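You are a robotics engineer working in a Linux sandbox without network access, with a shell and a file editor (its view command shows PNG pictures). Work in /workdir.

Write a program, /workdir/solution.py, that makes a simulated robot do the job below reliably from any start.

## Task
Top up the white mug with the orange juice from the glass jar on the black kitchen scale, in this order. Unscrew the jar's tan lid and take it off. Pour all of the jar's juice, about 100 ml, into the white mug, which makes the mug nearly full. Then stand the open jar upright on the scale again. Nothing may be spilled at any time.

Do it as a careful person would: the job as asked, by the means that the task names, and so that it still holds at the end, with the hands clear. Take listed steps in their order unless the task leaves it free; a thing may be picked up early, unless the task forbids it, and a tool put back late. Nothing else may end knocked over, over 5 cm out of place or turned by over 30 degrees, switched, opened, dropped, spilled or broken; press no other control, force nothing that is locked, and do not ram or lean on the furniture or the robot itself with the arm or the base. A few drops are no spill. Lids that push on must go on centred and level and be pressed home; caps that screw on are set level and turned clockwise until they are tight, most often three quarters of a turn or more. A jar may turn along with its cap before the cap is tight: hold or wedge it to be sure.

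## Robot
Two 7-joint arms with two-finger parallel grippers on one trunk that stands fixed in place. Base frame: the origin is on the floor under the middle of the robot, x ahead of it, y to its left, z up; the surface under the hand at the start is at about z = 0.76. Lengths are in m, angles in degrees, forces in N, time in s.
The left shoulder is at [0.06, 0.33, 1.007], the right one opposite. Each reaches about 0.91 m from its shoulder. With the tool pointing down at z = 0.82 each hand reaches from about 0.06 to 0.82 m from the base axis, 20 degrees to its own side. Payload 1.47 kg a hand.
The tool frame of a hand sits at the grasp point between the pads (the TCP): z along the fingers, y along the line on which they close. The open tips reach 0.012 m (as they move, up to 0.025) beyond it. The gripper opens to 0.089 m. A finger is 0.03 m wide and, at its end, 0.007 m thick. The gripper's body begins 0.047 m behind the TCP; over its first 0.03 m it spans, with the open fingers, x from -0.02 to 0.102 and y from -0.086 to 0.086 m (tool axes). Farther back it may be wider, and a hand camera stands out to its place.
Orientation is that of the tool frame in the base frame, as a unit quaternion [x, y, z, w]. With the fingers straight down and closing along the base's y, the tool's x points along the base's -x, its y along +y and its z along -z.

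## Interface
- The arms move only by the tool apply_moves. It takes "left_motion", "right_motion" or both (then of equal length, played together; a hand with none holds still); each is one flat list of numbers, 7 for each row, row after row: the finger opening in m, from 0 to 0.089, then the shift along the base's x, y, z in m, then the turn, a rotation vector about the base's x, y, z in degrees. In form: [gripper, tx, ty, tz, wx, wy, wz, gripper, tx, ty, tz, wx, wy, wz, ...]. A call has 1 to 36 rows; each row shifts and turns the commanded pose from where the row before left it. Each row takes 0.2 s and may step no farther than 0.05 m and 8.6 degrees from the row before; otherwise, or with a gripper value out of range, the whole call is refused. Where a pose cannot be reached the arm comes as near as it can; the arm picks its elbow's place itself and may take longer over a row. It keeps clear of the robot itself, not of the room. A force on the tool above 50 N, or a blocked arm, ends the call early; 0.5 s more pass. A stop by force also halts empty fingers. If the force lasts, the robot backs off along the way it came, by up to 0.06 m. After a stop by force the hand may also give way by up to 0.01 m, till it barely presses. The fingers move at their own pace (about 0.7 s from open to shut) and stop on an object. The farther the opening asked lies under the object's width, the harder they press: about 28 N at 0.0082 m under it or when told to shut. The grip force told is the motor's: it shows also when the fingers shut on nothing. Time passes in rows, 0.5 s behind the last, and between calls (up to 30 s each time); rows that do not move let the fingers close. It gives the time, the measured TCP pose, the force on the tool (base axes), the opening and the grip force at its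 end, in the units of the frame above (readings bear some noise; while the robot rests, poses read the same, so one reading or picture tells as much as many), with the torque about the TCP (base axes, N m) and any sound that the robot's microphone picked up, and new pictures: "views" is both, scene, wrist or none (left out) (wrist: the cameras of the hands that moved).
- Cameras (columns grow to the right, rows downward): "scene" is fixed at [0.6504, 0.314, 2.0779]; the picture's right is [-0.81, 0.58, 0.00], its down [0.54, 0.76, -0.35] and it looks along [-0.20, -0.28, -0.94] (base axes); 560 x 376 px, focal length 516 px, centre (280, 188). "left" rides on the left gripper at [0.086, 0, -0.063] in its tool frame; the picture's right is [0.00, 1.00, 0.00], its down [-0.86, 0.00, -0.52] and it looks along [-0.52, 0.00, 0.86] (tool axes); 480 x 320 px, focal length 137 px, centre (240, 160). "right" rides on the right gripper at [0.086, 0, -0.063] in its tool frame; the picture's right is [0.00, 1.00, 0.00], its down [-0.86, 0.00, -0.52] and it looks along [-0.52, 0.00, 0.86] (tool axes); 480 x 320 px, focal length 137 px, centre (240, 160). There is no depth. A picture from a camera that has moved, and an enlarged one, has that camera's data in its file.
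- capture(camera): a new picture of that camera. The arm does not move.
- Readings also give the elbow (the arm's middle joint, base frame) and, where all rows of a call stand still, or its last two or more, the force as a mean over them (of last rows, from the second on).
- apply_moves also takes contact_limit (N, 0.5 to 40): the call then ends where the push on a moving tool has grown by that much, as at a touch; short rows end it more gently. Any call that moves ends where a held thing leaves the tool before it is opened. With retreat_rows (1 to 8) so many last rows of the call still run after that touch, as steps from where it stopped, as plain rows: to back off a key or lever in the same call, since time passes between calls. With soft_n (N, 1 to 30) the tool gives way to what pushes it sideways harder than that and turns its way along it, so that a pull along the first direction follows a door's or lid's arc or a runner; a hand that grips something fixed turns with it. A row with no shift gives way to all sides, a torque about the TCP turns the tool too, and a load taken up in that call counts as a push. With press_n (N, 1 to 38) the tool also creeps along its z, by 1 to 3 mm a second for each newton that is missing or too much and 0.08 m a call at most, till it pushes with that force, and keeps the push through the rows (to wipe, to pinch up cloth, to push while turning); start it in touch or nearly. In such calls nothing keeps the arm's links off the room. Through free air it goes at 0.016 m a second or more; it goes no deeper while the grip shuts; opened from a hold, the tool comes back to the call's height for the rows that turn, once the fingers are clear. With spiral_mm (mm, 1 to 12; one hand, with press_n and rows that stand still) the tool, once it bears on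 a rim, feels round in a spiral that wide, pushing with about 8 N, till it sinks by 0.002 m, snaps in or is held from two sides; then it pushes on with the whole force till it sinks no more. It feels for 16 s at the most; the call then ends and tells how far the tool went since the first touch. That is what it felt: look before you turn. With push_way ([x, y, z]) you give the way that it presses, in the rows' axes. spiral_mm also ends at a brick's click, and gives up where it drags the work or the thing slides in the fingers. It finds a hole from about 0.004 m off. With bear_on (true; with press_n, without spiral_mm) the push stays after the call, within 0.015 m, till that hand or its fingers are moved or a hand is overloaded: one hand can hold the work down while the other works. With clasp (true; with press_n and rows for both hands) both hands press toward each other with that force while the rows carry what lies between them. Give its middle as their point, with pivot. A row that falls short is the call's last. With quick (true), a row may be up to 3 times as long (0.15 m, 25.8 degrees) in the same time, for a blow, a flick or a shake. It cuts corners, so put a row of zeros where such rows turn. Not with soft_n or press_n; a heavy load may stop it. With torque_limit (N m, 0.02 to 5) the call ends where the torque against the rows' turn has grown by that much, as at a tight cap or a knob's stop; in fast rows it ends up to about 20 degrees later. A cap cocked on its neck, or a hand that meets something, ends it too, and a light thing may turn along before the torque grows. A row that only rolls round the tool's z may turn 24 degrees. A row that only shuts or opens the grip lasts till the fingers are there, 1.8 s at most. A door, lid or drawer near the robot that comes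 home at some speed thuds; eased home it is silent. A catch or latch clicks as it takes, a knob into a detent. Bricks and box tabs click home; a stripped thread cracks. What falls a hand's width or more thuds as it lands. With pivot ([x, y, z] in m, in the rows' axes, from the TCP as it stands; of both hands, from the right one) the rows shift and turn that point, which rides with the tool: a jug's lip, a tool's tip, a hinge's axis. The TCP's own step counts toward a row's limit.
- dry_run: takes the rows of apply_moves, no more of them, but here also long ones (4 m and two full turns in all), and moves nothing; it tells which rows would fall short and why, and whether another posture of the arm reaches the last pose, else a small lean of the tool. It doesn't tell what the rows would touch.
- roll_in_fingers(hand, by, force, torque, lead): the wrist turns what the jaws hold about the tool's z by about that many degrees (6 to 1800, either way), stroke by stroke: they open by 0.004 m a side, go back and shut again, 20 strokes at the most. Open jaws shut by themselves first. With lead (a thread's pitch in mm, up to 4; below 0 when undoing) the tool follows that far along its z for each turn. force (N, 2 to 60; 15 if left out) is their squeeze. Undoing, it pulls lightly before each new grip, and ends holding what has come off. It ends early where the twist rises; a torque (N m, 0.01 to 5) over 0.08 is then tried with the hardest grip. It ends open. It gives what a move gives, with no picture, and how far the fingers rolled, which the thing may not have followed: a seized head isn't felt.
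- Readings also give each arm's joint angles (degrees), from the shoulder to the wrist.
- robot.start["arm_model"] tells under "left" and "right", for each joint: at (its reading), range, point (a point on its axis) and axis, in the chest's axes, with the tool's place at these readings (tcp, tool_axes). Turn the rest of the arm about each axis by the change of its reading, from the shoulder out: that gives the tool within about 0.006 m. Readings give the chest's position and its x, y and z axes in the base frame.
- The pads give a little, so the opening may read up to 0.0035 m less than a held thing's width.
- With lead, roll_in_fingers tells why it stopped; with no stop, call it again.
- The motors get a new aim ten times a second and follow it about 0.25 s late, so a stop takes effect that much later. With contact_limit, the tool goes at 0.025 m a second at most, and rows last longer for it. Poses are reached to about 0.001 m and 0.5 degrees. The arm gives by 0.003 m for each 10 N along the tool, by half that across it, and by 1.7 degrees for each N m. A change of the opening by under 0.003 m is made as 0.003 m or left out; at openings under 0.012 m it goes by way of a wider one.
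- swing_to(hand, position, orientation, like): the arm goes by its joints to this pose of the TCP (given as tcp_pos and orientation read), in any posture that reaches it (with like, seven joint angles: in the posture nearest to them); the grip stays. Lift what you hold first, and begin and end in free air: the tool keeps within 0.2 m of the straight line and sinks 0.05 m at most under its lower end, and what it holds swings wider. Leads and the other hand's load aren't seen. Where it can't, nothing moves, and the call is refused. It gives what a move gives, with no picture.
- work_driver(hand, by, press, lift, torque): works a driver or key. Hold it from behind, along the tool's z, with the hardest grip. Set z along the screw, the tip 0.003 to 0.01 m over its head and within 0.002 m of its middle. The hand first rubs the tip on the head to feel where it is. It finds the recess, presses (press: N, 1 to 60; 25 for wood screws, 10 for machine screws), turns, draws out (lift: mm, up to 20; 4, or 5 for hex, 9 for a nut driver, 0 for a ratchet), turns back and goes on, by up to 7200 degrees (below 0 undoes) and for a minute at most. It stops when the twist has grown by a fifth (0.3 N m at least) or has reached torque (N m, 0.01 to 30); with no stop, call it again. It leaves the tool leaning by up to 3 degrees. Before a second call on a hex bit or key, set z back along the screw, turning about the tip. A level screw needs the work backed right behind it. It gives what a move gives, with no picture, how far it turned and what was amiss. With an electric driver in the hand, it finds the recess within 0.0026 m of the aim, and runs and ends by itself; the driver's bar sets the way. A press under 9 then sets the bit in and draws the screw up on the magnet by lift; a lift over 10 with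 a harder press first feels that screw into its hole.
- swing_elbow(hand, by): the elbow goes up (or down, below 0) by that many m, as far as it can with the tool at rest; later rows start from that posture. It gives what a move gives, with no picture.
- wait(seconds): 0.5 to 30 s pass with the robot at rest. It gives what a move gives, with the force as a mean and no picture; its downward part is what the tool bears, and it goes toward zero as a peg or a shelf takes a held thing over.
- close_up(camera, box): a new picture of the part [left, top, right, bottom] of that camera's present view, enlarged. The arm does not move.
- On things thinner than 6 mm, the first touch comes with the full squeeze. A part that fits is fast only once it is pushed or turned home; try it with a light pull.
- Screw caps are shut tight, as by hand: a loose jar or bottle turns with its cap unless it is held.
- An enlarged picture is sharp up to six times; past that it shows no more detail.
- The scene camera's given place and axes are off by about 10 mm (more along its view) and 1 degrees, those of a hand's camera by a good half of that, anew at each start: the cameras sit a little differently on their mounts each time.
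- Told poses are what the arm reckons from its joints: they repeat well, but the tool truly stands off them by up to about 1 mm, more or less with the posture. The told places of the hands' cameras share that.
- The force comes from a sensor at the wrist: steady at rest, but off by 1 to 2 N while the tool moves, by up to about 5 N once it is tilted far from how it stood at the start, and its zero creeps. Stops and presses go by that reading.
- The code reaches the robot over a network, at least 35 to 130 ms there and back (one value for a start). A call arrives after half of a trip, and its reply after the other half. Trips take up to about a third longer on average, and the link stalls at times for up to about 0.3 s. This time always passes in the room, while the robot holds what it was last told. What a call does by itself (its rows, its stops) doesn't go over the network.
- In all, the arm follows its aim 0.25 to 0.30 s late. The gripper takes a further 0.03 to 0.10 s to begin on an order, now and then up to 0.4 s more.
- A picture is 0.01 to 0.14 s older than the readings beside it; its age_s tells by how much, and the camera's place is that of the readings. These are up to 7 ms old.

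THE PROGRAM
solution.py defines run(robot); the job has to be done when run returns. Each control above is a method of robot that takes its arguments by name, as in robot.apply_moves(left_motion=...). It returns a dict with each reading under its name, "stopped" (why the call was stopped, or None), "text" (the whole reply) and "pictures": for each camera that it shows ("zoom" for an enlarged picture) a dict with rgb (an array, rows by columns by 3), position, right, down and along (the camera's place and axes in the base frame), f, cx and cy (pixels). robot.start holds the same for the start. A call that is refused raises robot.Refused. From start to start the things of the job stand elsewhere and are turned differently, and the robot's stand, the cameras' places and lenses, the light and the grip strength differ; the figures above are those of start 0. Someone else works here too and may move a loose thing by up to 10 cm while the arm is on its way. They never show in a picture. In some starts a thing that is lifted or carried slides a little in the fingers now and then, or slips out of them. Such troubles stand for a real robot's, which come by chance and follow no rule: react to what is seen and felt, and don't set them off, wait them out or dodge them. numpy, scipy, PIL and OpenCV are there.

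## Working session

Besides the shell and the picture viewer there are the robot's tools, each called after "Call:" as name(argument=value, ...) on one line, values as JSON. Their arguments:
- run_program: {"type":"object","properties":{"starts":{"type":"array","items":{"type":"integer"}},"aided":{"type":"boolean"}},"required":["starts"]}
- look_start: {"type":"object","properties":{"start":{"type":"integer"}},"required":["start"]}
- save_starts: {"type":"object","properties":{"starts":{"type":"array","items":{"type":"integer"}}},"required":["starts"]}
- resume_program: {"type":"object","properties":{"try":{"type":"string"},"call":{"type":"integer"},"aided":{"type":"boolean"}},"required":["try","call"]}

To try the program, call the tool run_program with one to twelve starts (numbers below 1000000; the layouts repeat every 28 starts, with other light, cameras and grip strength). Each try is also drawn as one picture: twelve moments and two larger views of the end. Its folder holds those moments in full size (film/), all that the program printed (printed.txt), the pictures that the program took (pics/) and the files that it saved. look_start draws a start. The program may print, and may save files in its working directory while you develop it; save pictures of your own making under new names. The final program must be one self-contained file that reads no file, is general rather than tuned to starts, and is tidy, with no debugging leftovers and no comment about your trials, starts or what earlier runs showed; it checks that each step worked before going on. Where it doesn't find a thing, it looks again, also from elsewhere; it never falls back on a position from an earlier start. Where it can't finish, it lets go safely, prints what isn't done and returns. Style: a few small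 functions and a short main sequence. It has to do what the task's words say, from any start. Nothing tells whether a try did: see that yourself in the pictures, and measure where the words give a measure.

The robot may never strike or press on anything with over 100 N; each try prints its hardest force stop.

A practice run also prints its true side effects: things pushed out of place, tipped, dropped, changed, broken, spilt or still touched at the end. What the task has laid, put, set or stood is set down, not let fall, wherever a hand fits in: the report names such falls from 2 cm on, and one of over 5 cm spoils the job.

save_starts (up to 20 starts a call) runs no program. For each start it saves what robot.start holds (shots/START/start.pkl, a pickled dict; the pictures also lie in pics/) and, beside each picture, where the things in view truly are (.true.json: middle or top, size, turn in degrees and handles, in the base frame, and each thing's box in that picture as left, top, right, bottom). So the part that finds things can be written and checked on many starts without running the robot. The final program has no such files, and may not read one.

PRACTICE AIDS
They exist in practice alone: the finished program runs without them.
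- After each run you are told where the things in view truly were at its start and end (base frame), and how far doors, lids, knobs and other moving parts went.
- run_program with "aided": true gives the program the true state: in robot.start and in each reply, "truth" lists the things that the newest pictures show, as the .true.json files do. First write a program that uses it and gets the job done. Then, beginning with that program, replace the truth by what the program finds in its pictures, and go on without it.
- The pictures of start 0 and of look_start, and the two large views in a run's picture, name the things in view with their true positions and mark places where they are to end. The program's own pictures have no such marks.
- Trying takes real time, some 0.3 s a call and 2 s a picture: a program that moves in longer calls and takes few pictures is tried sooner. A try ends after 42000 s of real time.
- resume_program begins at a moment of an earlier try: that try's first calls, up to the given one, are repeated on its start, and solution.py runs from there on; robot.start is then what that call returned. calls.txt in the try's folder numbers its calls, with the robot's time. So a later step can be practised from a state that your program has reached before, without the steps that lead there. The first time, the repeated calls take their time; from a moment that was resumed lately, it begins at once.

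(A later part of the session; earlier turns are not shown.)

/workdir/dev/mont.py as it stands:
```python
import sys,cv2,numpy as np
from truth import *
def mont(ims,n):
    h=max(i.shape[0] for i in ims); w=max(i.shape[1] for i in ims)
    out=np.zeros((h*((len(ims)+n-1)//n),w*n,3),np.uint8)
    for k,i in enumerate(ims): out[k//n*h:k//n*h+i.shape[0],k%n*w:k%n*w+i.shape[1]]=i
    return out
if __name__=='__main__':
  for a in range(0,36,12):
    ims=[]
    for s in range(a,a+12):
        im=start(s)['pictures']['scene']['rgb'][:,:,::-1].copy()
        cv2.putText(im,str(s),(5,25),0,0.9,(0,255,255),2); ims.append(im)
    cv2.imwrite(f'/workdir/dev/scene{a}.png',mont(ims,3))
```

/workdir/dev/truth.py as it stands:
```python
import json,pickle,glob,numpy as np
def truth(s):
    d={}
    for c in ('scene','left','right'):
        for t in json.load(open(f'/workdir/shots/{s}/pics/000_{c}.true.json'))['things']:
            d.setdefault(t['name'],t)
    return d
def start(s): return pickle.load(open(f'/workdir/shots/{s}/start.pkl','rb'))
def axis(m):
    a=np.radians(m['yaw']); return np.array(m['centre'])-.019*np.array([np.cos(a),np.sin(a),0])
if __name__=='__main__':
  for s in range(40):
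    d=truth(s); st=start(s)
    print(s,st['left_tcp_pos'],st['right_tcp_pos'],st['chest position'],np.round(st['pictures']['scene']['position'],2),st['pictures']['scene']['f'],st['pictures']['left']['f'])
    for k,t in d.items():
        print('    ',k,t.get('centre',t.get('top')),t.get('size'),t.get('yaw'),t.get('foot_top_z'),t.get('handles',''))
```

```bash
cd /workdir; cut -c1-190 runs/023_start4/log.txt
```

```text
3.6 apply l 15 3.6s [0.4203, 0.4201, 1.1199] F [0.3, 0.2, -0.1] T [-0.03, 0.04, 0.01] w 0.0888 0.0 [32, -25, -34, 111, -14, 90, -60]  
>> take_jar
>> survey_jar
>> find
  look scene lid
   search lid 0.002 0.5960 0.0920 score 0.87
   search lid 0.0004 0.5960 0.0924 score 0.92
<< find (0.596+0.0924j)
6.4 apply l 9 2.8s [0.5645, 0.1192, 1.0199] F [-0.2, 0.0, -0.7] T [0.0, -0.07, 0.03] w 0.0888 0.0 [42, -5, -21, 125, 14, 32, -30]  
  look left lid
   search lid 0.002 0.5740 0.1004 score 0.87
   search lid 0.0004 0.5736 0.1020 score 0.92
9.1 apply l 9 2.7s [0.5368, 0.0805, 1.0208] F [-0.3, -0.3, 0.1] T [-0.02, -0.01, 0.03] w 0.0888 0.0 [37, 2, 1, 112, -35, 58, 85]  
  look left lid
   search lid 0.002 0.5736 0.0980 score 0.90
   search lid 0.0004 0.5736 0.0984 score 0.94
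<< survey_jar (0.5761706664121358+0.10019999999999994j)
>> bare_spot
<< bare_spot (0.5211706664121357+0.2951999999999999j)
12.5 apply l 12 3.4s [0.4204, 0.4205, 1.1195] F [0.2, -0.3, 0.0] T [0.03, 0.04, 0.01] w 0.0888 0.0 [45, -30, -43, 111, -20, 92, -55]  
  look scene lid
   search lid 0.002 0.5962 0.0922 score 0.87
   search lid 0.0004 0.5962 0.0926 score 0.92
>> find
  look scene mug
   search mug 0.002 0.5460 -0.2180 score 0.53
   search mug 0.0004 0.5468 -0.2156 score 0.58
<< find (0.5468000000000001-0.21559999999999999j)
>> grasp_yaw
<< grasp_yaw 14.809355871030014
19.8 swing r 0 7.3s [0.4763, 0.0739, 0.9422] F [0.4, -0.3, 0.0] T [-0.01, 0.02, 0.04] w 0.0888 0.1 [51, 10, 5, 133, -125, 52, 149]  
  look right lid
   search lid 0.002 0.5742 0.1022 score 0.83
   search lid 0.0004 0.5730 0.1010 score 0.68
21.2 apply r 3 1.4s [0.5659, 0.0974, 0.8963] F [-0.2, -0.3, 0.0] T [-0.03, 0.0, 0.02] w 0.0888 0.0 [42, 27, 7, 116, -134, 50, 151]  
25.6 apply r 19 4.4s [0.5738, 0.0992, 0.8227] F [-0.3, -0.5, -0.1] T [-0.02, 0.0, 0.04] w 0.0888 0.0 [42, 38, 7, 112, -139, 56, 157]  
27.4 apply r 1 1.8s [0.5737, 0.0993, 0.8226] F [-0.2, -0.4, 0.1] T [0.02, 0.08, 0.01] w 0.0684 28.2 [42, 38, 7, 112, -139, 56, 157]  
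<< take_jar (0.5211706664121357+0.2951999999999999j)
>> bring_in_reach
<< bring_in_reach (0.5761706664121358+0.10019999999999994j)
>> unscrew_lid
30.2 apply l 10 2.8s [0.537, 0.0892, 1.0192] F [0.3, 0.2, -0.4] T [-0.02, 0.02, 0.03] w 0.0888 0.0 [36, -3, -2, 120, -32, 46, 68]  
  look left lid
   search lid 0.002 0.5762 0.1002 score 0.89
   search lid 0.0004 0.5762 0.1006 score 0.94
32.7 apply l 8 2.5s [0.5768, 0.1007, 0.9116] F [0.3, -0.3, 0.1] T [0.04, 0.05, 0.01] w 0.0888 0.1 [30, 21, -7, 99, 2, 60, 1]  
35.1 apply l 9 2.4s [0.5753, 0.101, 0.875] F [0.2, 0.0, 0.1] T [-0.01, 0.03, 0.02] w 0.0888 0.2 [30, 23, -6, 102, 3, 55, 1]  
36.9 apply l 1 1.8s [0.5754, 0.1008, 0.8753] F [-0.3, 0.3, 0.2] T [0.03, -0.04, 0.02] w 0.07 27.5 [30, 23, -6, 102, 3, 55, 1]  
44.5 apply l 35 7.6s [0.5749, 0.0992, 0.8757] F [1.2, -3.8, -0.2] T [0.0, 0.04, -0.27] w 0.0688 25.5 [39, 24, -16, 102, 8, 55, 69]  
46.3 apply l 1 1.8s [0.575, 0.0988, 0.8755] F [0.0, 0.1, -0.1] T [-0.01, 0.0, 0.01] w 0.0836 0.0 [39, 24, -17, 102, 8, 55, 69]  
48.8 apply l 9 2.5s [0.5765, 0.1026, 0.876] F [0.3, 0.3, 0.0] T [-0.06, 0.04, 0.02] w 0.0836 0.2 [28, 23, -5, 102, 2, 55, 1]  
50.3 apply l 1 1.5s [0.5757, 0.1016, 0.8766] F [-0.4, -2.5, 1.4] T [0.01, 0.05, 0.03] w 0.0692 28.0 [28, 23, -5, 102, 2, 55, 1]  
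58.1 apply l 36 7.8s [0.5755, 0.1008, 0.8764] F [0.7, -5.2, 0.1] T [-0.02, 0.07, -0.31] w 0.0692 26.8 [37, 24, -15, 102, 8, 55, 69]  
60.0 apply l 1 1.9s [0.5759, 0.1002, 0.8765] F [0.1, -0.1, -0.1] T [-0.01, 0.02, 0.01] w 0.084 0.0 [37, 24, -15, 102, 8, 56, 69]  
62.4 apply l 9 2.4s [0.5768, 0.1029, 0.8749] F [0.2, 0.0, -0.1] T [-0.01, 0.03, 0.01] w 0.084 0.1 [27, 23, -3, 102, 2, 55, 2]  
64.1 apply l 1 1.7s [0.576, 0.1019, 0.8755] F [-1.0, -2.6, -0.5] T [-0.17, 0.09, -0.03] w 0.0688 27.9 [27, 23, -3, 102, 2, 54, 2]  
71.8 apply l 35 7.7s [0.5755, 0.1009, 0.8756] F [0.7, -4.6, -0.2] T [-0.15, -0.04, -0.41] w 0.0692 27.7 [36, 24, -13, 102, 7, 55, 70]  
73.2 apply l 1 1.4s [0.5755, 0.1012, 0.8756] F [0.2, 0.1, -0.1] T [-0.02, 0.02, 0.0] w 0.084 0.0 [36, 24, -14, 102, 7, 55, 70]  
75.8 apply l 9 2.6s [0.5771, 0.1015, 0.8755] F [0.2, -0.1, 0.0] T [0.02, 0.03, 0.01] w 0.084 0.0 [26, 23, -2, 102, 1, 55, 2]  
77.3 apply l 1 1.5s [0.577, 0.1015, 0.8759] F [0.7, -2.3, 2.0] T [-0.01, -0.01, 0.01] w 0.0688 28.0 [26, 23, -2, 102, 1, 55, 2]  
85.2 apply l 36 7.9s [0.5763, 0.101, 0.8756] F [1.5, -3.4, 0.2] T [-0.06, 0.05, -0.38] w 0.0692 28.4 [34, 24, -12, 102, 6, 55, 70]  
86.2 apply l 1 1.0s [0.5767, 0.1023, 0.8749] F [-0.1, 0.0, -0.1] T [0.0, -0.02, 0.01] w 0.084 0.1 [34, 24, -12, 102, 6, 55, 71]  
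88.6 apply l 9 2.4s [0.5756, 0.0994, 0.8758] F [-0.1, -0.1, -0.1] T [0.0, -0.02, 0.02] w 0.084 0.1 [25, 23, -1, 102, 0, 55, 3]  
90.3 apply l 1 1.7s [0.5761, 0.1005, 0.8762] F [2.1, 1.0, 0.0] T [0.05, -0.09, 0.04] w 0.0688 27.5 [25, 23, -1, 102, 0, 55, 3]  
98.2 apply l 36 7.9s [0.5758, 0.0993, 0.876] F [0.3, -0.2, 0.2] T [0.0, 0.01, -0.38] w 0.0692 27.8 [35, 24, -13, 102, 6, 56, 70]  
106.0 apply l 36 7.8s [0.5763, 0.1002, 0.9056] F [0.1, 0.2, -0.5] T [-0.03, 0.03, 0.01] w 0.0692 27.7 [36, 21, -13, 100, 6, 59, 72] pop 
107.2 wait l 0 1.2s [0.5761, 0.1002, 0.9052] F [0.0, 0.2, -0.5] T [-0.03, 0.02, 0.01] w 0.0692 28.0 [36, 21, -13, 100, 6, 59, 72]  
107.2 wait r 0 1.2s [0.5734, 0.0993, 0.8224] F [0.2, -0.2, -1.3] T [-0.04, 0.02, 0.03] w 0.068 27.6 [42, 38, 8, 112, -139, 56, 157]  
<< unscrew_lid None
>> put_lid_down
111.0 apply l 16 3.8s [0.5217, 0.2945, 0.8088] F [0.0, 0.3, -0.5] T [-0.05, 0.0, 0.01] w 0.0692 27.6 [20, 14, -16, 130, 6, 37, 1]  
>> set_down
112.2 wait l 0 1.2s [0.5214, 0.2945, 0.8084] F [-0.2, 0.0, -0.6] T [-0.02, -0.02, 0.01] w 0.0692 27.8 [20, 14, -16, 130, 6, 37, 1]  
112.2 wait r 0 1.2s [0.5734, 0.0993, 0.8224] F [0.5, 0.0, -1.2] T [-0.05, 0.0, 0.01] w 0.068 27.8 [42, 38, 8, 112, -139, 56, 157]  
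114.4 apply l 7 2.2s [0.5214, 0.2957, 0.7933] F [-0.1, 0.4, -0.3] T [-0.07, -0.03, 0.02] w 0.0692 28.2 [20, 16, -15, 130, 7, 35, -1]  stopped in row 7 (left hand): the force on the tool chan
115.4 apply l 1 1.0s [0.5215, 0.2957, 0.7932] F [-0.1, 0.3, -0.1] T [-0.05, -0.02, 0.01] w 0.0888 0.0 [19, 16, -15, 130, 7, 36, -1]  
<< set_down None
116.8 apply l 4 1.4s [0.5202, 0.2949, 0.9439] F [-0.2, 0.2, -0.6] T [-0.04, -0.02, 0.02] w 0.0888 0.1 [20, 0, -16, 121, 0, 59, 4]  
119.0 apply l 8 2.2s [0.4209, 0.4196, 1.1203] F [-0.2, -0.1, -0.3] T [0.02, -0.02, 0.01] w 0.0888 0.1 [19, -22, -26, 111, -9, 89, -65]  
<< put_lid_down None
>> pour
>> carry_to_mug
>> find
  look scene mug
   search mug 0.002 0.5460 -0.2180 score 0.53
   search mug 0.0004 0.5468 -0.2156 score 0.58
<< find (0.5468000000000001-0.21559999999999999j)
>> juice_depth
<< juice_depth 0.031613786
121.2 apply r 5 2.2s [0.573, 0.0995, 0.8563] F [0.5, -0.3, -3.9] T [-0.01, -0.02, 0.03] w 0.068 27.2 [41, 33, 8, 114, -137, 53, 154]  
>> juice_depth
<< juice_depth 0.03205128
122.9 apply r 5 1.7s [0.5733, 0.0991, 0.9374] F [0.1, -0.6, -3.6] T [0.0, 0.0, 0.06] w 0.068 27.8 [39, 23, 9, 115, -132, 46, 146]  
>> pouring_style
<< pouring_style (-25, 0.15, 45)
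129.3 apply r 28 6.4s [0.4456, -0.2827, 0.9522] F [0.4, -0.3, -3.9] T [-0.01, -0.03, 0.02] w 0.068 27.8 [17, -34, -4, 165, -101, 27, 93]  
  look right mug
   search mug 0.002 0.5548 -0.2136 score 0.70
   search mug 0.0004 0.5548 -0.2132 score 0.83
>> juice_depth
<< juice_depth 0.027934551
<< carry_to_mug (np.complex128(0.5548000000000001-0.21319999999999997j), (-25, 0.15, 45))
131.6 apply r 6 2.3s [0.5115, -0.2443, 0.9206] F [0.0, -0.2, -3.8] T [-0.01, -0.05, 0.02] w 0.068 28.0 [20, -12, -2, 150, -109, 31, 107]  
134.4 apply r 11 2.8s [0.5415, -0.2264, 0.9256] F [0.6, -0.1, -2.8] T [-0.03, 0.02, -0.09] w 0.068 27.9 [30, 20, 5, 110, -54, 84, 4]  
138.0 wait l 0 3.6s [0.4209, 0.4194, 1.1202] F [-0.2, 0.1, -0.1] T [-0.02, -0.04, 0.01] w 0.0888 0.0 [19, -22, -25, 111, -9, 89, -64]  
138.0 wait r 0 3.6s [0.5414, -0.2266, 0.9254] F [0.7, 0.0, -2.7] T [-0.04, 0.04, -0.1] w 0.068 27.3 [30, 20, 5, 110, -54, 84, 4]  
141.7 apply r 15 3.7s [0.5175, -0.2349, 0.9378] F [0.4, 0.0, -2.7] T [-0.05, -0.02, -0.04] w 0.068 27.9 [23, -10, 2, 156, -132, 52, 155]  
144.7 apply r 12 3.0s [0.5728, 0.1007, 0.9364] F [0.1, -0.3, -2.9] T [0.0, -0.06, 0.03] w 0.068 27.6 [34, 24, 15, 115, -132, 48, 145]  
>> juice_depth
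<< juice_depth 0.0
<< pour None
>> stand_jar
146.4 apply r 5 1.7s [0.5733, 0.0983, 0.867] F [0.0, -0.1, -2.4] T [-0.03, 0.0, 0.01] w 0.068 27.1 [35, 33, 15, 115, -138, 55, 151]  
>> set_down
147.6 wait l 0 1.2s [0.4209, 0.4194, 1.1202] F [-0.4, 0.3, -0.2] T [-0.05, -0.06, 0.02] w 0.0888 0.1 [19, -22, -25, 111, -9, 89, -64]  
147.6 wait r 0 1.2s [0.5733, 0.0981, 0.8671] F [0.1, -0.2, -2.6] T [-0.02, -0.01, 0.01] w 0.068 27.4 [35, 32, 15, 115, -138, 55, 151]  
151.8 apply r 17 4.2s [0.5736, 0.1005, 0.8223] F [0.4, 0.1, -1.0] T [0.02, -0.02, -0.01] w 0.068 27.2 [37, 39, 13, 113, -140, 58, 154]  stopped in row 17 (right hand): the force on the tool 
153.0 apply r 1 1.2s [0.5727, 0.0998, 0.8225] F [0.3, -0.1, -0.4] T [-0.01, -0.03, 0.0] w 0.0888 0.1 [37, 39, 13, 113, -140, 58, 154]  
<< set_down None
155.9 apply r 11 2.9s [0.4767, 0.0736, 1.0016] F [0.2, 0.3, -0.5] T [-0.02, -0.04, -0.06] w 0.0888 0.1 [37, 3, 18, 132, -120, 47, 140]  
<< stand_jar None
```

View /workdir/runs/023_start4/film.png

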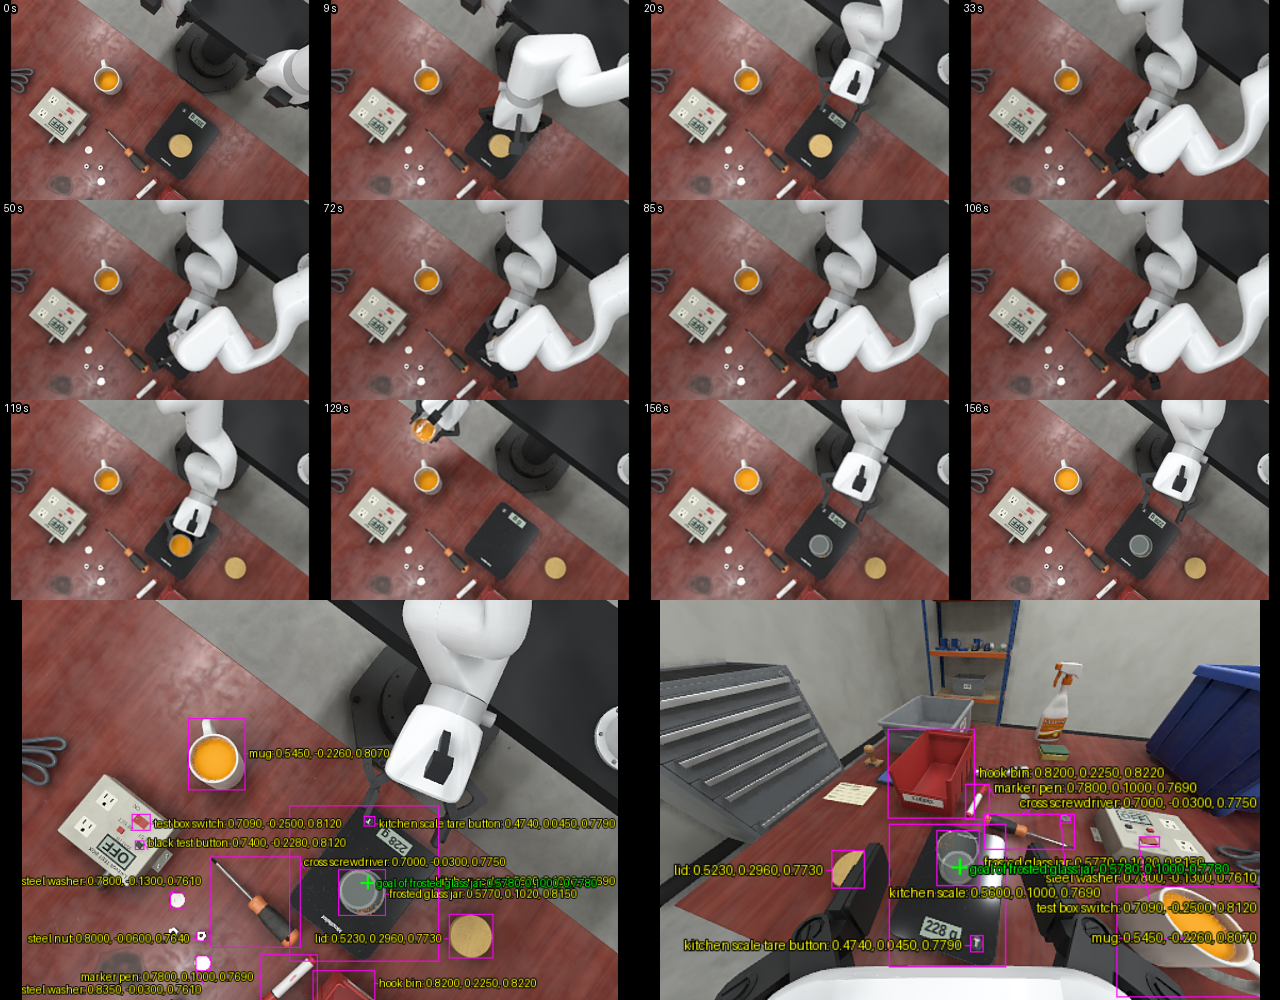

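Call:
run_program(starts=[0,6,8,13,22,26])

```text
start 0: the program ran to its end; ended at 157 s after 76 calls; force stops 0; side effects: none; picture: runs/024_start0/film.png
truly, at the start (base frame, m): frosted glass jar middle [0.578, 0.2, 0.815], turned -90.0 degrees; mug middle [0.475, -0.133, 0.807], turned -10.0 degrees; kitchen scale pan top [0.578, 0.2, 0.778], turned -90.0 degrees; lid middle [0.578, 0.2, 0.855], turned -90.0 degrees; kitchen scale tare button middle [0.474, 0.145, 0.779], slid to -0.0 (shut 0.0, open 0.002)
truly, at the end (base frame, m): frosted glass jar middle [0.575, 0.197, 0.815], turned -82.0 degrees; mug middle [0.475, -0.133, 0.807], turned -10.0 degrees; kitchen scale pan top [0.578, 0.2, 0.778], turned -90.0 degrees; kitchen scale tare button middle [0.474, 0.145, 0.779], slid to -0.0 (shut 0.0, open 0.002); kitchen scale middle [0.56, 0.2, 0.769], turned -90.0 degrees; cross screwdriver middle [0.7, 0.07, 0.775], turned -96.0 degrees; lid middle [0.519, 0.394, 0.773], turned -171.0 degrees; marker pen middle [0.78, 0.2, 0.769], turned -10.0 degrees; steel nut middle [0.8, 0.04, 0.764], turned -59.0 degrees; steel washer middle [0.78, -0.03, 0.761], turned -33.0 degrees; test box switch middle [0.709, -0.15, 0.812], turned to -12.0 degrees (shut -12.0, open 12.0); hook bin middle [0.82, 0.325, 0.822], turned -90.0 degrees; steel washer middle [0.835, 0.07, 0.761], turned -81.0 degrees; steel nut middle [0.825, 0.0, 0.764], turned -33.0 degrees
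truly, parts that move: kitchen scale tare button slides from 0 (shut) to 2 (open) mm: -0 at the start, -0 to -0 on the way, -0 at the end; test box switch turns from -12 (shut) to 12 (open) degrees: -12 at the start, -12 to -12 on the way, -12 at the end; black test button slides from 0 (shut) to 2 (open) mm: -0 at the start, -0 to -0 on the way, -0 at the end; red reset button slides from 0 (shut) to 2 (open) mm: -0 at the start, -0 to -0 on the way, -0 at the end; front test outlet slides from 0 (shut) to 0 (open) mm: -0 at the start, -0 to -0 on the way, -0 at the end; rear test outlet slides from 0 (shut) to 0 (open) mm: -0 at the start, -0 to -0 on the way, -0 at the end
survey_jar (0.5793+0.1987j); juice_depth 0.0298; juice_depth 0.031; juice_depth 0.0271; carry_to_mug (np.complex128(0.4592-0.13240000000000002j), (-25, 0.15, 45)); juice_depth 0.0;

start 6: the program ran to its end; ended at 168 s after 84 calls; force stops 0; side effects: none; picture: runs/024_start6/film.png
truly, at the start (base frame, m): frosted glass jar middle [0.778, 0.1, 0.815], turned -90.0 degrees; mug middle [0.783, -0.285, 0.807], turned -126.0 degrees; kitchen scale pan top [0.778, 0.1, 0.778], turned -90.0 degrees
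truly, at the end (base frame, m): frosted glass jar middle [0.78, 0.101, 0.815], turned -90.0 degrees; mug middle [0.783, -0.285, 0.807], turned -126.0 degrees; kitchen scale pan top [0.778, 0.1, 0.778], turned -90.0 degrees; kitchen scale tare button middle [0.674, 0.045, 0.779], slid to -0.0 (shut 0.0, open 0.002); kitchen scale middle [0.76, 0.1, 0.769], turned -90.0 degrees; lid middle [0.723, 0.295, 0.773], turned -170.0 degrees; cross screwdriver middle [0.9, -0.03, 0.775], turned -96.0 degrees; marker pen middle [0.98, 0.1, 0.769], turned -10.0 degrees; hook bin middle [1.02, 0.225, 0.822], turned -90.0 degrees; steel nut middle [1.0, -0.06, 0.764], turned -59.0 degrees; steel washer middle [0.98, -0.13, 0.761], turned -33.0 degrees
truly, parts that move: kitchen scale tare button slides from 0 (shut) to 2 (open) mm: -0 at the start, -0 to -0 on the way, -0 at the end; black test button slides from 0 (shut) to 2 (open) mm: -0 at the start, -0 to -0 on the way, -0 at the end; test box switch turns from -12 (shut) to 12 (open) degrees: -12 at the start, -12 to -12 on the way, -12 at the end; front test outlet slides from 0 (shut) to 0 (open) mm: -0 at the start, -0 to -0 on the way, -0 at the end; red reset button slides from 0 (shut) to 2 (open) mm: -0 at the start, -0 to -0 on the way, -0 at the end; rear test outlet slides from 0 (shut) to 0 (open) mm: -0 at the start, -0 to -0 on the way, -0 at the end
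survey_jar (0.7773+0.1015j); regrasp None; juice_depth 0.0321; juice_depth 0.0322; juice_depth 0.0313; carry_to_mug (np.complex128(0.7972-0.2652j), (-25, 0.3, 45)); juice_depth 0.0;

start 8: the program ran to its end; ended at 237 s after 128 calls; force stops 0; side effects: jar tipped; spilled 99 ml or g; something was spilt; picture: runs/024_start8/film.png
truly, at the start (base frame, m): frosted glass jar middle [0.628, 0.15, 0.815], turned -90.0 degrees; mug middle [0.52, -0.229, 0.807], turned 65.0 degrees; kitchen scale pan top [0.628, 0.15, 0.778], turned -90.0 degrees; lid middle [0.628, 0.15, 0.855], turned -90.0 degrees; kitchen scale tare button middle [0.524, 0.095, 0.779], slid to -0.0 (shut 0.0, open 0.002)
truly, at the end (base frame, m): frosted glass jar middle [0.693, 0.107, 0.813], turned -144.0 degrees; mug middle [0.52, -0.229, 0.807], turned 65.0 degrees; kitchen scale pan top [0.628, 0.15, 0.778], turned -90.0 degrees; kitchen scale middle [0.61, 0.15, 0.769], turned -90.0 degrees; cross screwdriver middle [0.75, 0.02, 0.775], turned -96.0 degrees; lid middle [0.574, 0.346, 0.773], turned -170.0 degrees; marker pen middle [0.83, 0.15, 0.769], turned -10.0 degrees; hook bin middle [0.87, 0.275, 0.823], turned -90.0 degrees; steel nut middle [0.85, -0.01, 0.764], turned -59.0 degrees; steel washer middle [0.885, 0.02, 0.761], turned -81.0 degrees; steel washer middle [0.83, -0.08, 0.761], turned -33.0 degrees; steel nut middle [0.875, -0.05, 0.764], turned -33.0 degrees; flashlight middle [0.96, 0.1, 0.782], turned -78.0 degrees; black test button middle [0.79, -0.178, 0.812], slid to -0.0 (shut 0.0, open 0.002); test box switch middle [0.759, -0.2, 0.812], turned to -12.0 degrees (shut -12.0, open 12.0); ink pad middle [0.9, 0.42, 0.768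], turned -90.0 degrees
truly, parts that move: kitchen scale tare button slides from 0 (shut) to 2 (open) mm: -0 at the start, -0 to -0 on the way, -0 at the end; test box switch turns from -12 (shut) to 12 (open) degrees: -12 at the start, -12 to -12 on the way, -12 at the end; black test button slides from 0 (shut) to 2 (open) mm: -0 at the start, -0 to -0 on the way, -0 at the end; front test outlet slides from 0 (shut) to 0 (open) mm: -0 at the start, -0 to -0 on the way, -0 at the end; rear test outlet slides from 0 (shut) to 0 (open) mm: -0 at the start, -0 to -0 on the way, -0 at the end
survey_jar (0.6272+0.1496j); juice_depth 0.035; juice_depth 0.0325; juice_depth 0.0281; regrasp None; juice_depth 0.0398; juice_depth 0.0397; juice_depth 0.0332; regrasp None; juice_depth 0.0401; juice_depth 0.0399; juice_depth 0.0297; regrasp None; juice_depth 0.0381; juice_depth 0.0379; heard thud at 236.3
Not done: pour the juice, stand the jar on the scale (the right hand did not arrive: stopped in row 5 (right hand): the held thing left the tool; the commanded pose is now the measured one).

start 13: the program ran to its end; ended at 194 s after 106 calls; force stops 0; side effects: none; picture: runs/024_start13/film.png
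truly, at the start (base frame, m): frosted glass jar middle [0.578, 0.25, 0.815], turned -90.0 degrees; mug middle [0.486, 0.082, 0.807], turned -125.0 degrees; kitchen scale pan top [0.578, 0.25, 0.778], turned -90.0 degrees; lid middle [0.578, 0.25, 0.855], turned -90.0 degrees; kitchen scale middle [0.56, 0.25, 0.769], turned -90.0 degrees
truly, at the end (base frame, m): frosted glass jar middle [0.58, 0.248, 0.815], turned -89.0 degrees; mug middle [0.486, 0.082, 0.807], turned -125.0 degrees; kitchen scale pan top [0.578, 0.25, 0.778], turned -90.0 degrees; kitchen scale middle [0.56, 0.25, 0.769], turned -90.0 degrees; lid middle [0.522, 0.443, 0.773], turned -169.0 degrees; cross screwdriver middle [0.7, 0.12, 0.775], turned -96.0 degrees; marker pen middle [0.78, 0.25, 0.769], turned -10.0 degrees; steel nut middle [0.8, 0.09, 0.764], turned -59.0 degrees; hook bin middle [0.82, 0.375, 0.822], turned -90.0 degrees; steel washer middle [0.78, 0.02, 0.761], turned -33.0 degrees; test box switch middle [0.709, -0.1, 0.812], turned to -12.0 degrees (shut -12.0, open 12.0); black test button middle [0.74, -0.078, 0.812], slid to -0.0 (shut 0.0, open 0.002); steel washer middle [0.835, 0.12, 0.761], turned -81.0 degrees
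truly, parts that move: kitchen scale tare button slides from 0 (shut) to 2 (open) mm: -0 at the start, -0 to -0 on the way, -0 at the end; test box switch turns from -12 (shut) to 12 (open) degrees: -12 at the start, -12 to -12 on the way, -12 at the end; black test button slides from 0 (shut) to 2 (open) mm: -0 at the start, -0 to -0 on the way, -0 at the end; red reset button slides from 0 (shut) to 2 (open) mm: -0 at the start, -0 to -0 on the way, -0 at the end; front test outlet slides from 0 (shut) to 0 (open) mm: -0 at the start, -0 to -0 on the way, -0 at the end; rear test outlet slides from 0 (shut) to 0 (open) mm: -0 at the start, -0 to -0 on the way, -0 at the end
survey_jar (0.5784+0.2479j); juice_depth 0.0358; juice_depth 0.0354; juice_depth 0.0244; regrasp None; juice_depth 0.0374; juice_depth 0.0371; juice_depth 0.0334; carry_to_mug (np.complex128(0.5007999999999999+0.0916j), (-25, 0.15, 45)); juice_depth 0.0;

start 22: the program ran to its end; ended at 181 s after 95 calls; force stops 0; side effects: none; picture: runs/024_start22/film.png
truly, at the start (base frame, m): frosted glass jar middle [0.678, 0.1, 0.815], turned -90.0 degrees; mug middle [0.603, -0.149, 0.807], turned -175.0 degrees; kitchen scale pan top [0.678, 0.1, 0.778], turned -90.0 degrees; lid middle [0.678, 0.1, 0.855], turned -90.0 degrees; kitchen scale tare button middle [0.574, 0.045, 0.779], slid to -0.0 (shut 0.0, open 0.002)
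truly, at the end (base frame, m): frosted glass jar middle [0.684, 0.099, 0.815], turned -93.0 degrees; mug middle [0.603, -0.149, 0.807], turned -175.0 degrees; kitchen scale pan top [0.678, 0.1, 0.778], turned -90.0 degrees; kitchen scale tare button middle [0.574, 0.045, 0.779], slid to -0.0 (shut 0.0, open 0.002); kitchen scale middle [0.66, 0.1, 0.769], turned -90.0 degrees; lid middle [0.628, 0.293, 0.773], turned -177.0 degrees; cross screwdriver middle [0.8, -0.03, 0.775], turned -96.0 degrees; marker pen middle [0.88, 0.1, 0.769], turned -10.0 degrees; steel nut middle [0.9, -0.06, 0.764], turned -59.0 degrees; hook bin middle [0.92, 0.225, 0.822], turned -90.0 degrees; steel washer middle [0.88, -0.13, 0.761], turned -33.0 degrees; steel washer middle [0.935, -0.03, 0.761], turned -81.0 degrees; test box switch middle [0.809, -0.25, 0.812], turned to -12.0 degrees (shut -12.0, open 12.0)
truly, parts that move: kitchen scale tare button slides from 0 (shut) to 2 (open) mm: -0 at the start, -0 to -0 on the way, -0 at the end; black test button slides from 0 (shut) to 2 (open) mm: -0 at the start, -0 to -0 on the way, -0 at the end; test box switch turns from -12 (shut) to 12 (open) degrees: -12 at the start, -12 to -12 on the way, -12 at the end; front test outlet slides from 0 (shut) to 0 (open) mm: -0 at the start, -0 to -0 on the way, -0 at the end; rear test outlet slides from 0 (shut) to 0 (open) mm: -0 at the start, -0 to -0 on the way, -0 at the end
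survey_jar (0.6823+0.0987j); juice_depth 0.0325; juice_depth 0.0; regrasp None; juice_depth 0.0376; juice_depth 0.0381; juice_depth 0.0339; carry_to_mug (np.complex128(0.624-0.15j), (-25, 0.15, 45)); juice_depth 0.0;

start 26: the program ran to its end; ended at 286 s after 162 calls; force stops 0; side effects: jar is still touched; picture: runs/024_start26/film.png
truly, at the start (base frame, m): frosted glass jar middle [0.778, 0.05, 0.815], turned -90.0 degrees; mug middle [0.77, -0.135, 0.807], turned -109.0 degrees; kitchen scale pan top [0.778, 0.05, 0.778], turned -90.0 degrees
truly, at the end (base frame, m): frosted glass jar middle [0.72, 0.099, 0.815], turned -92.0 degrees; mug middle [0.77, -0.135, 0.807], turned -109.0 degrees; kitchen scale pan top [0.778, 0.05, 0.778], turned -90.0 degrees; kitchen scale middle [0.76, 0.05, 0.769], turned -90.0 degrees; kitchen scale tare button middle [0.674, -0.005, 0.779], slid to -0.0 (shut 0.0, open 0.002); lid middle [0.723, 0.244, 0.773], turned -148.0 degrees; cross screwdriver middle [0.9, -0.08, 0.775], turned -96.0 degrees; marker pen middle [0.98, 0.05, 0.769], turned -10.0 degrees; hook bin middle [1.02, 0.175, 0.822], turned -90.0 degrees; steel nut middle [1.0, -0.11, 0.764], turned -59.0 degrees; steel washer middle [1.035, -0.08, 0.761], turned -81.0 degrees; intake card middle [0.92, 0.42, 0.76], turned -87.0 degrees; steel washer middle [0.98, -0.18, 0.761], turned -33.0 degrees; ink pad middle [1.05, 0.32, 0.768], turned -90.0 degrees; steel nut middle [1.025, -0.15, 0.764], turned -33.0 degrees; flashlight middle [1.11, 0.0, 0.782], turned -78.0 degrees
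truly, parts that move: kitchen scale tare button slides from 0 (shut) to 2 (open) mm: -0 at the start, -0 to -0 on the way, -0 at the end; black test button slides from 0 (shut) to 2 (open) mm: -0 at the start, -0 to -0 on the way, -0 at the end; test box switch turns from -12 (shut) to 12 (open) degrees: -12 at the start, -12 to -12 on the way, -12 at the end; red reset button slides from 0 (shut) to 2 (open) mm: -0 at the start, -0 to -0 on the way, -0 at the end; front test outlet slides from 0 (shut) to 0 (open) mm: -0 at the start, -0 to -0 on the way, -0 at the end; rear test outlet slides from 0 (shut) to 0 (open) mm: -0 at the start, -0 to -0 on the way, -0 at the end
survey_jar (0.7777+0.0493j); regrasp None; juice_depth 0.0063; juice_depth 0.0072; juice_depth 0.0332; regrasp None; juice_depth 0.0046; juice_depth 0.0092; juice_depth 0.0291; regrasp None; juice_depth 0.0056; juice_depth 0.0168; regrasp None; juice_depth 0.0064; juice_depth 0.0034; juice_depth 0.0335; regrasp None; juice_depth 0.0079; juice_depth 0.0124; juice_depth 0.032; regrasp None; juice_depth 0.0093; juice_depth 0.0107; juice_depth 0.0331; regrasp None; Not done: pour the juice, stand the jar on the scale (the jar could not be brought to the mug safely).
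```

```bash
cd /workdir; tail -62 runs/024_start8/log.txt | cut -c1-170; ls runs/024_start8/pics | grep right | grep png | tr '\n' ' '; ls runs/024_start26/pics | grep right | grep png | tr '\n' ' '; cat runs/024_start8/pics/000_right.json
```

```text
179.5 apply r 36 7.9s [0.6234, 0.1483, 0.8328] F [0.0, 0.6, -3.5] T [-0.01, 0.03, -0.11] w 0.068 27.9 [42, 46, 6, 95, -136, 48, 150]  stopped in row 36 (right hand): the 
180.7 wait l 0 1.2s [0.4203, 0.4194, 1.12] F [0.2, 0.2, -0.3] T [-0.05, 0.03, -0.01] w 0.0888 0.0 [21, -23, -26, 111, -10, 89, -64]  
180.7 wait r 0 1.2s [0.6237, 0.1484, 0.8332] F [0.0, 0.8, -3.7] T [0.0, 0.01, -0.12] w 0.068 27.2 [42, 46, 6, 95, -136, 48, 150]  
181.8 apply r 6 1.1s [0.6238, 0.1485, 0.8328] F [0.0, 0.5, -3.2] T [0.0, 0.03, -0.09] w 0.068 27.9 [42, 46, 6, 95, -136, 48, 150]  stopped in row 3 (right hand): the forc
182.9 wait l 0 1.1s [0.4203, 0.4194, 1.12] F [0.1, 0.1, -0.1] T [-0.02, 0.01, -0.01] w 0.0888 0.2 [21, -23, -26, 111, -10, 89, -64]  
182.9 wait r 0 1.1s [0.6239, 0.1484, 0.8329] F [0.1, 0.5, -3.7] T [0.01, 0.01, -0.1] w 0.068 27.9 [42, 46, 6, 95, -136, 49, 150]  
184.0 apply r 5 1.1s [0.6238, 0.1483, 0.8326] F [-0.1, 0.4, -2.6] T [-0.01, 0.07, -0.1] w 0.068 28.5 [42, 46, 6, 95, -136, 49, 150]  stopped in row 3 (right hand): the fo
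185.1 wait l 0 1.1s [0.4203, 0.4194, 1.12] F [0.1, 0.2, -0.2] T [-0.05, 0.01, -0.01] w 0.0888 0.0 [21, -23, -26, 111, -10, 89, -64]  
185.1 wait r 0 1.1s [0.6242, 0.1481, 0.8326] F [0.1, 0.7, -3.4] T [-0.01, 0.06, -0.12] w 0.068 27.8 [42, 46, 6, 95, -136, 49, 150]  
186.2 apply r 5 1.1s [0.6245, 0.1483, 0.8325] F [0.0, 0.6, -2.7] T [-0.02, 0.04, -0.13] w 0.068 27.2 [42, 47, 6, 95, -136, 48, 150]  stopped in row 3 (right hand): the fo
187.4 wait l 0 1.2s [0.4203, 0.4194, 1.12] F [0.1, 0.3, -0.3] T [-0.05, 0.01, -0.02] w 0.0888 0.1 [21, -23, -26, 111, -10, 89, -64]  
187.4 wait r 0 1.2s [0.6245, 0.1483, 0.8326] F [-0.1, 0.8, -3.6] T [-0.01, 0.02, -0.14] w 0.068 27.7 [42, 47, 6, 95, -136, 49, 150]  
188.5 apply r 1 1.1s [0.6243, 0.1477, 0.8326] F [-0.2, 0.9, -0.2] T [-0.01, 0.01, -0.16] w 0.0888 0.1 [42, 46, 6, 95, -136, 48, 150]  
<< set_down None
189.3 apply r 1 0.8s [0.6242, 0.1478, 0.8325] F [-0.1, 1.0, -0.2] T [-0.01, 0.02, -0.17] w 0.0888 0.0 [42, 46, 6, 95, -136, 48, 150]  
190.5 apply r 3 1.2s [0.6241, 0.1492, 0.8222] F [-0.1, 0.6, -0.2] T [0.0, 0.02, -0.12] w 0.0888 0.2 [42, 48, 6, 94, -136, 50, 150]  
192.2 apply r 1 1.7s [0.6242, 0.1491, 0.8223] F [0.2, 0.4, 0.0] T [-0.02, 0.11, -0.11] w 0.068 27.7 [42, 48, 6, 94, -136, 50, 150]  
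<< regrasp None
>> juice_depth
<< juice_depth 0.04009791
193.9 apply r 5 1.7s [0.6237, 0.1483, 0.8559] F [-0.1, 0.7, -3.8] T [0.0, 0.0, -0.13] w 0.068 28.0 [41, 44, 7, 96, -135, 47, 148]  
>> juice_depth
<< juice_depth 0.039925408
195.5 apply r 5 1.6s [0.6243, 0.1491, 0.9369] F [-0.2, 0.8, -3.5] T [-0.01, 0.03, -0.16] w 0.068 28.0 [40, 35, 8, 97, -129, 42, 140]  
>> pouring_style
<< pouring_style (-25, 0.15, 45)
202.7 apply r 33 7.2s [0.4084, -0.3097, 0.9522] F [-0.2, 0.8, -3.9] T [-0.07, -0.07, -0.13] w 0.068 27.6 [14, -48, -5, 174, -91, 28, 81]  
  look right mug
   search mug 0.002 0.5124 -0.2464 score 0.66
   search mug 0.0004 0.5124 -0.2464 score 0.79
>> juice_depth
<< juice_depth 0.029678019
210.2 apply r 33 7.5s [0.6239, 0.1485, 0.9369] F [-0.1, 0.5, -3.7] T [0.01, 0.0, -0.1] w 0.068 28.8 [38, 35, 10, 98, -129, 43, 139]  
>> regrasp
>> set_down
211.3 wait l 0 1.1s [0.4203, 0.4195, 1.1199] F [0.1, -0.1, -0.4] T [0.01, 0.02, -0.01] w 0.0888 0.1 [21, -23, -26, 111, -10, 89, -64]  
211.3 wait r 0 1.1s [0.6237, 0.1484, 0.9363] F [-0.2, 0.7, -3.6] T [-0.01, 0.01, -0.14] w 0.068 28.5 [38, 35, 10, 98, -129, 43, 139]  
219.1 apply r 36 7.8s [0.623, 0.1487, 0.8286] F [-0.2, 0.8, -3.8] T [-0.01, -0.01, -0.15] w 0.068 28.0 [40, 47, 9, 95, -137, 50, 149]  
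220.2 apply r 4 1.1s [0.6237, 0.1486, 0.8265] F [-0.1, 1.0, -3.6] T [-0.01, 0.01, -0.16] w 0.068 27.9 [40, 47, 9, 95, -137, 50, 149]  stopped in row 3 (right hand): the f
221.4 wait l 0 1.2s [0.4203, 0.4194, 1.12] F [0.0, 0.0, -0.4] T [-0.01, 0.0, -0.01] w 0.0888 0.0 [21, -23, -26, 111, -10, 89, -64]  
221.4 wait r 0 1.2s [0.6239, 0.1486, 0.8268] F [-0.1, 0.9, -3.7] T [-0.01, 0.01, -0.15] w 0.068 28.0 [40, 47, 9, 95, -137, 50, 149]  
222.5 apply r 3 1.1s [0.6243, 0.1487, 0.8265] F [0.2, 0.9, -1.2] T [-0.02, 0.06, -0.14] w 0.068 28.5 [40, 48, 9, 95, -137, 50, 149]  stopped in row 3 (right hand): the fo
223.7 wait l 0 1.2s [0.4203, 0.4194, 1.12] F [0.1, 0.3, -0.1] T [-0.05, 0.02, -0.01] w 0.0888 0.0 [21, -23, -26, 111, -10, 89, -64]  
223.7 wait r 0 1.2s [0.6238, 0.148, 0.8266] F [0.0, 0.9, -3.0] T [-0.02, 0.06, -0.14] w 0.068 28.2 [40, 47, 9, 95, -137, 50, 149]  
224.7 apply r 3 1.0s [0.6237, 0.1483, 0.8262] F [0.1, 0.7, -2.6] T [-0.04, 0.04, -0.17] w 0.068 27.9 [40, 47, 9, 95, -137, 50, 149]  stopped in row 3 (right hand): the fo
225.9 wait l 0 1.2s [0.4203, 0.4194, 1.12] F [0.1, 0.2, -0.3] T [-0.03, 0.01, -0.01] w 0.0888 0.1 [21, -23, -26, 111, -10, 89, -64]  
225.9 wait r 0 1.2s [0.6236, 0.1486, 0.8261] F [-0.1, 1.1, -3.5] T [-0.03, 0.03, -0.18] w 0.068 27.8 [40, 47, 9, 95, -137, 50, 149]  
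227.0 apply r 3 1.1s [0.6236, 0.1483, 0.8258] F [-0.4, 0.9, -2.5] T [-0.02, 0.06, -0.14] w 0.068 28.0 [40, 47, 9, 95, -137, 50, 149]  stopped in row 3 (right hand): the f
228.1 wait l 0 1.1s [0.4203, 0.4194, 1.12] F [0.0, 0.3, -0.3] T [-0.05, 0.0, -0.01] w 0.0888 0.1 [21, -23, -26, 111, -10, 89, -64]  
228.1 wait r 0 1.1s [0.6238, 0.1482, 0.826] F [-0.1, 0.8, -3.4] T [-0.01, 0.05, -0.14] w 0.068 27.8 [40, 47, 9, 95, -137, 50, 149]  
229.5 apply r 1 1.4s [0.6239, 0.1482, 0.8261] F [-0.3, 0.9, -0.4] T [-0.01, -0.02, -0.17] w 0.0888 0.0 [40, 48, 9, 95, -137, 50, 149]  
<< set_down None
230.3 apply r 1 0.8s [0.6238, 0.1482, 0.8259] F [-0.2, 0.8, -0.4] T [-0.01, -0.02, -0.15] w 0.0888 0.0 [40, 48, 9, 95, -137, 50, 149]  
231.1 apply r 1 0.8s [0.6242, 0.1493, 0.8218] F [-0.1, 1.0, -0.2] T [-0.02, 0.01, -0.16] w 0.0888 0.0 [40, 48, 9, 94, -137, 50, 149]  
232.8 apply r 1 1.7s [0.6244, 0.1492, 0.8233] F [-0.4, 0.4, 2.8] T [0.0, 0.04, -0.18] w 0.0685 27.7 [40, 48, 9, 94, -136, 50, 149]  
<< regrasp None
>> juice_depth
<< juice_depth 0.03811157
234.6 apply r 5 1.8s [0.6238, 0.1483, 0.8552] F [0.1, 0.7, -3.5] T [-0.01, 0.03, -0.12] w 0.0685 28.1 [40, 44, 9, 96, -135, 48, 147]  
>> juice_depth
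<< juice_depth 0.037903477
236.3 apply r 5 1.7s [0.625, 0.1488, 0.9379] F [-0.1, 1.3, -0.6] T [-0.01, -0.03, -0.2] w 0.0283 3.5 [38, 35, 10, 98, -130, 42, 139] thud stopped in row 5 (right hand): t
000_right.png 019_right.png 068_right.png 070_right.png 075_right.png 077_right.png 093_right.png 095_right.png 100_right.png 102_right.png 120_right.png 122_right.png 127_right.png 129_right.png 147_right.png 149_right.png 000_right.png 019_right.png 077_right.png 079_right.png 085_right.png 087_right.png 097_right.png 099_right.png 105_right.png 107_right.png 118_right.png 120_right.png 128_right.png 130_right.png 136_right.png 138_right.png 148_right.png 150_right.png 156_right.png 158_right.png 168_right.png 170_right.png 176_right.png 178_right.png {"position": [0.2954, -0.0868, 1.2095], "right": [0.0003, 1.0, 0.0003], "down": [0.8557, -0.0005, 0.5175], "along": [0.5175, 0.0, -0.8557], "f": 137.3, "cx": 240.0, "cy": 160.0, "age_s": 0.049}
```

```bash
cd /workdir/dev; cat > rp.py <<'E'
import cv2,glob,sys
from mont import mont
ims=[]
for spec in sys.argv[2:]:
    run,sl=spec.split(':',1); f=sorted(glob.glob(f'../runs/{run}/pics/*_right.png')); f=eval('f['+sl+']')
    for x in f:
        i=cv2.imread(x)[60:300,120:360].copy(); cv2.putText(i,run[9:]+' '+x.split('/')[-1][:3],(3,14),0,.5,(0,255,255),1); ims.append(i)
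cv2.imwrite('z.png',mont(ims,int(sys.argv[1])))
E
python rp.py 6 024_start8:2:14 024_start26:2:8 024_start13:2:8 024_start22:2:8
```

```text
(no output)
```

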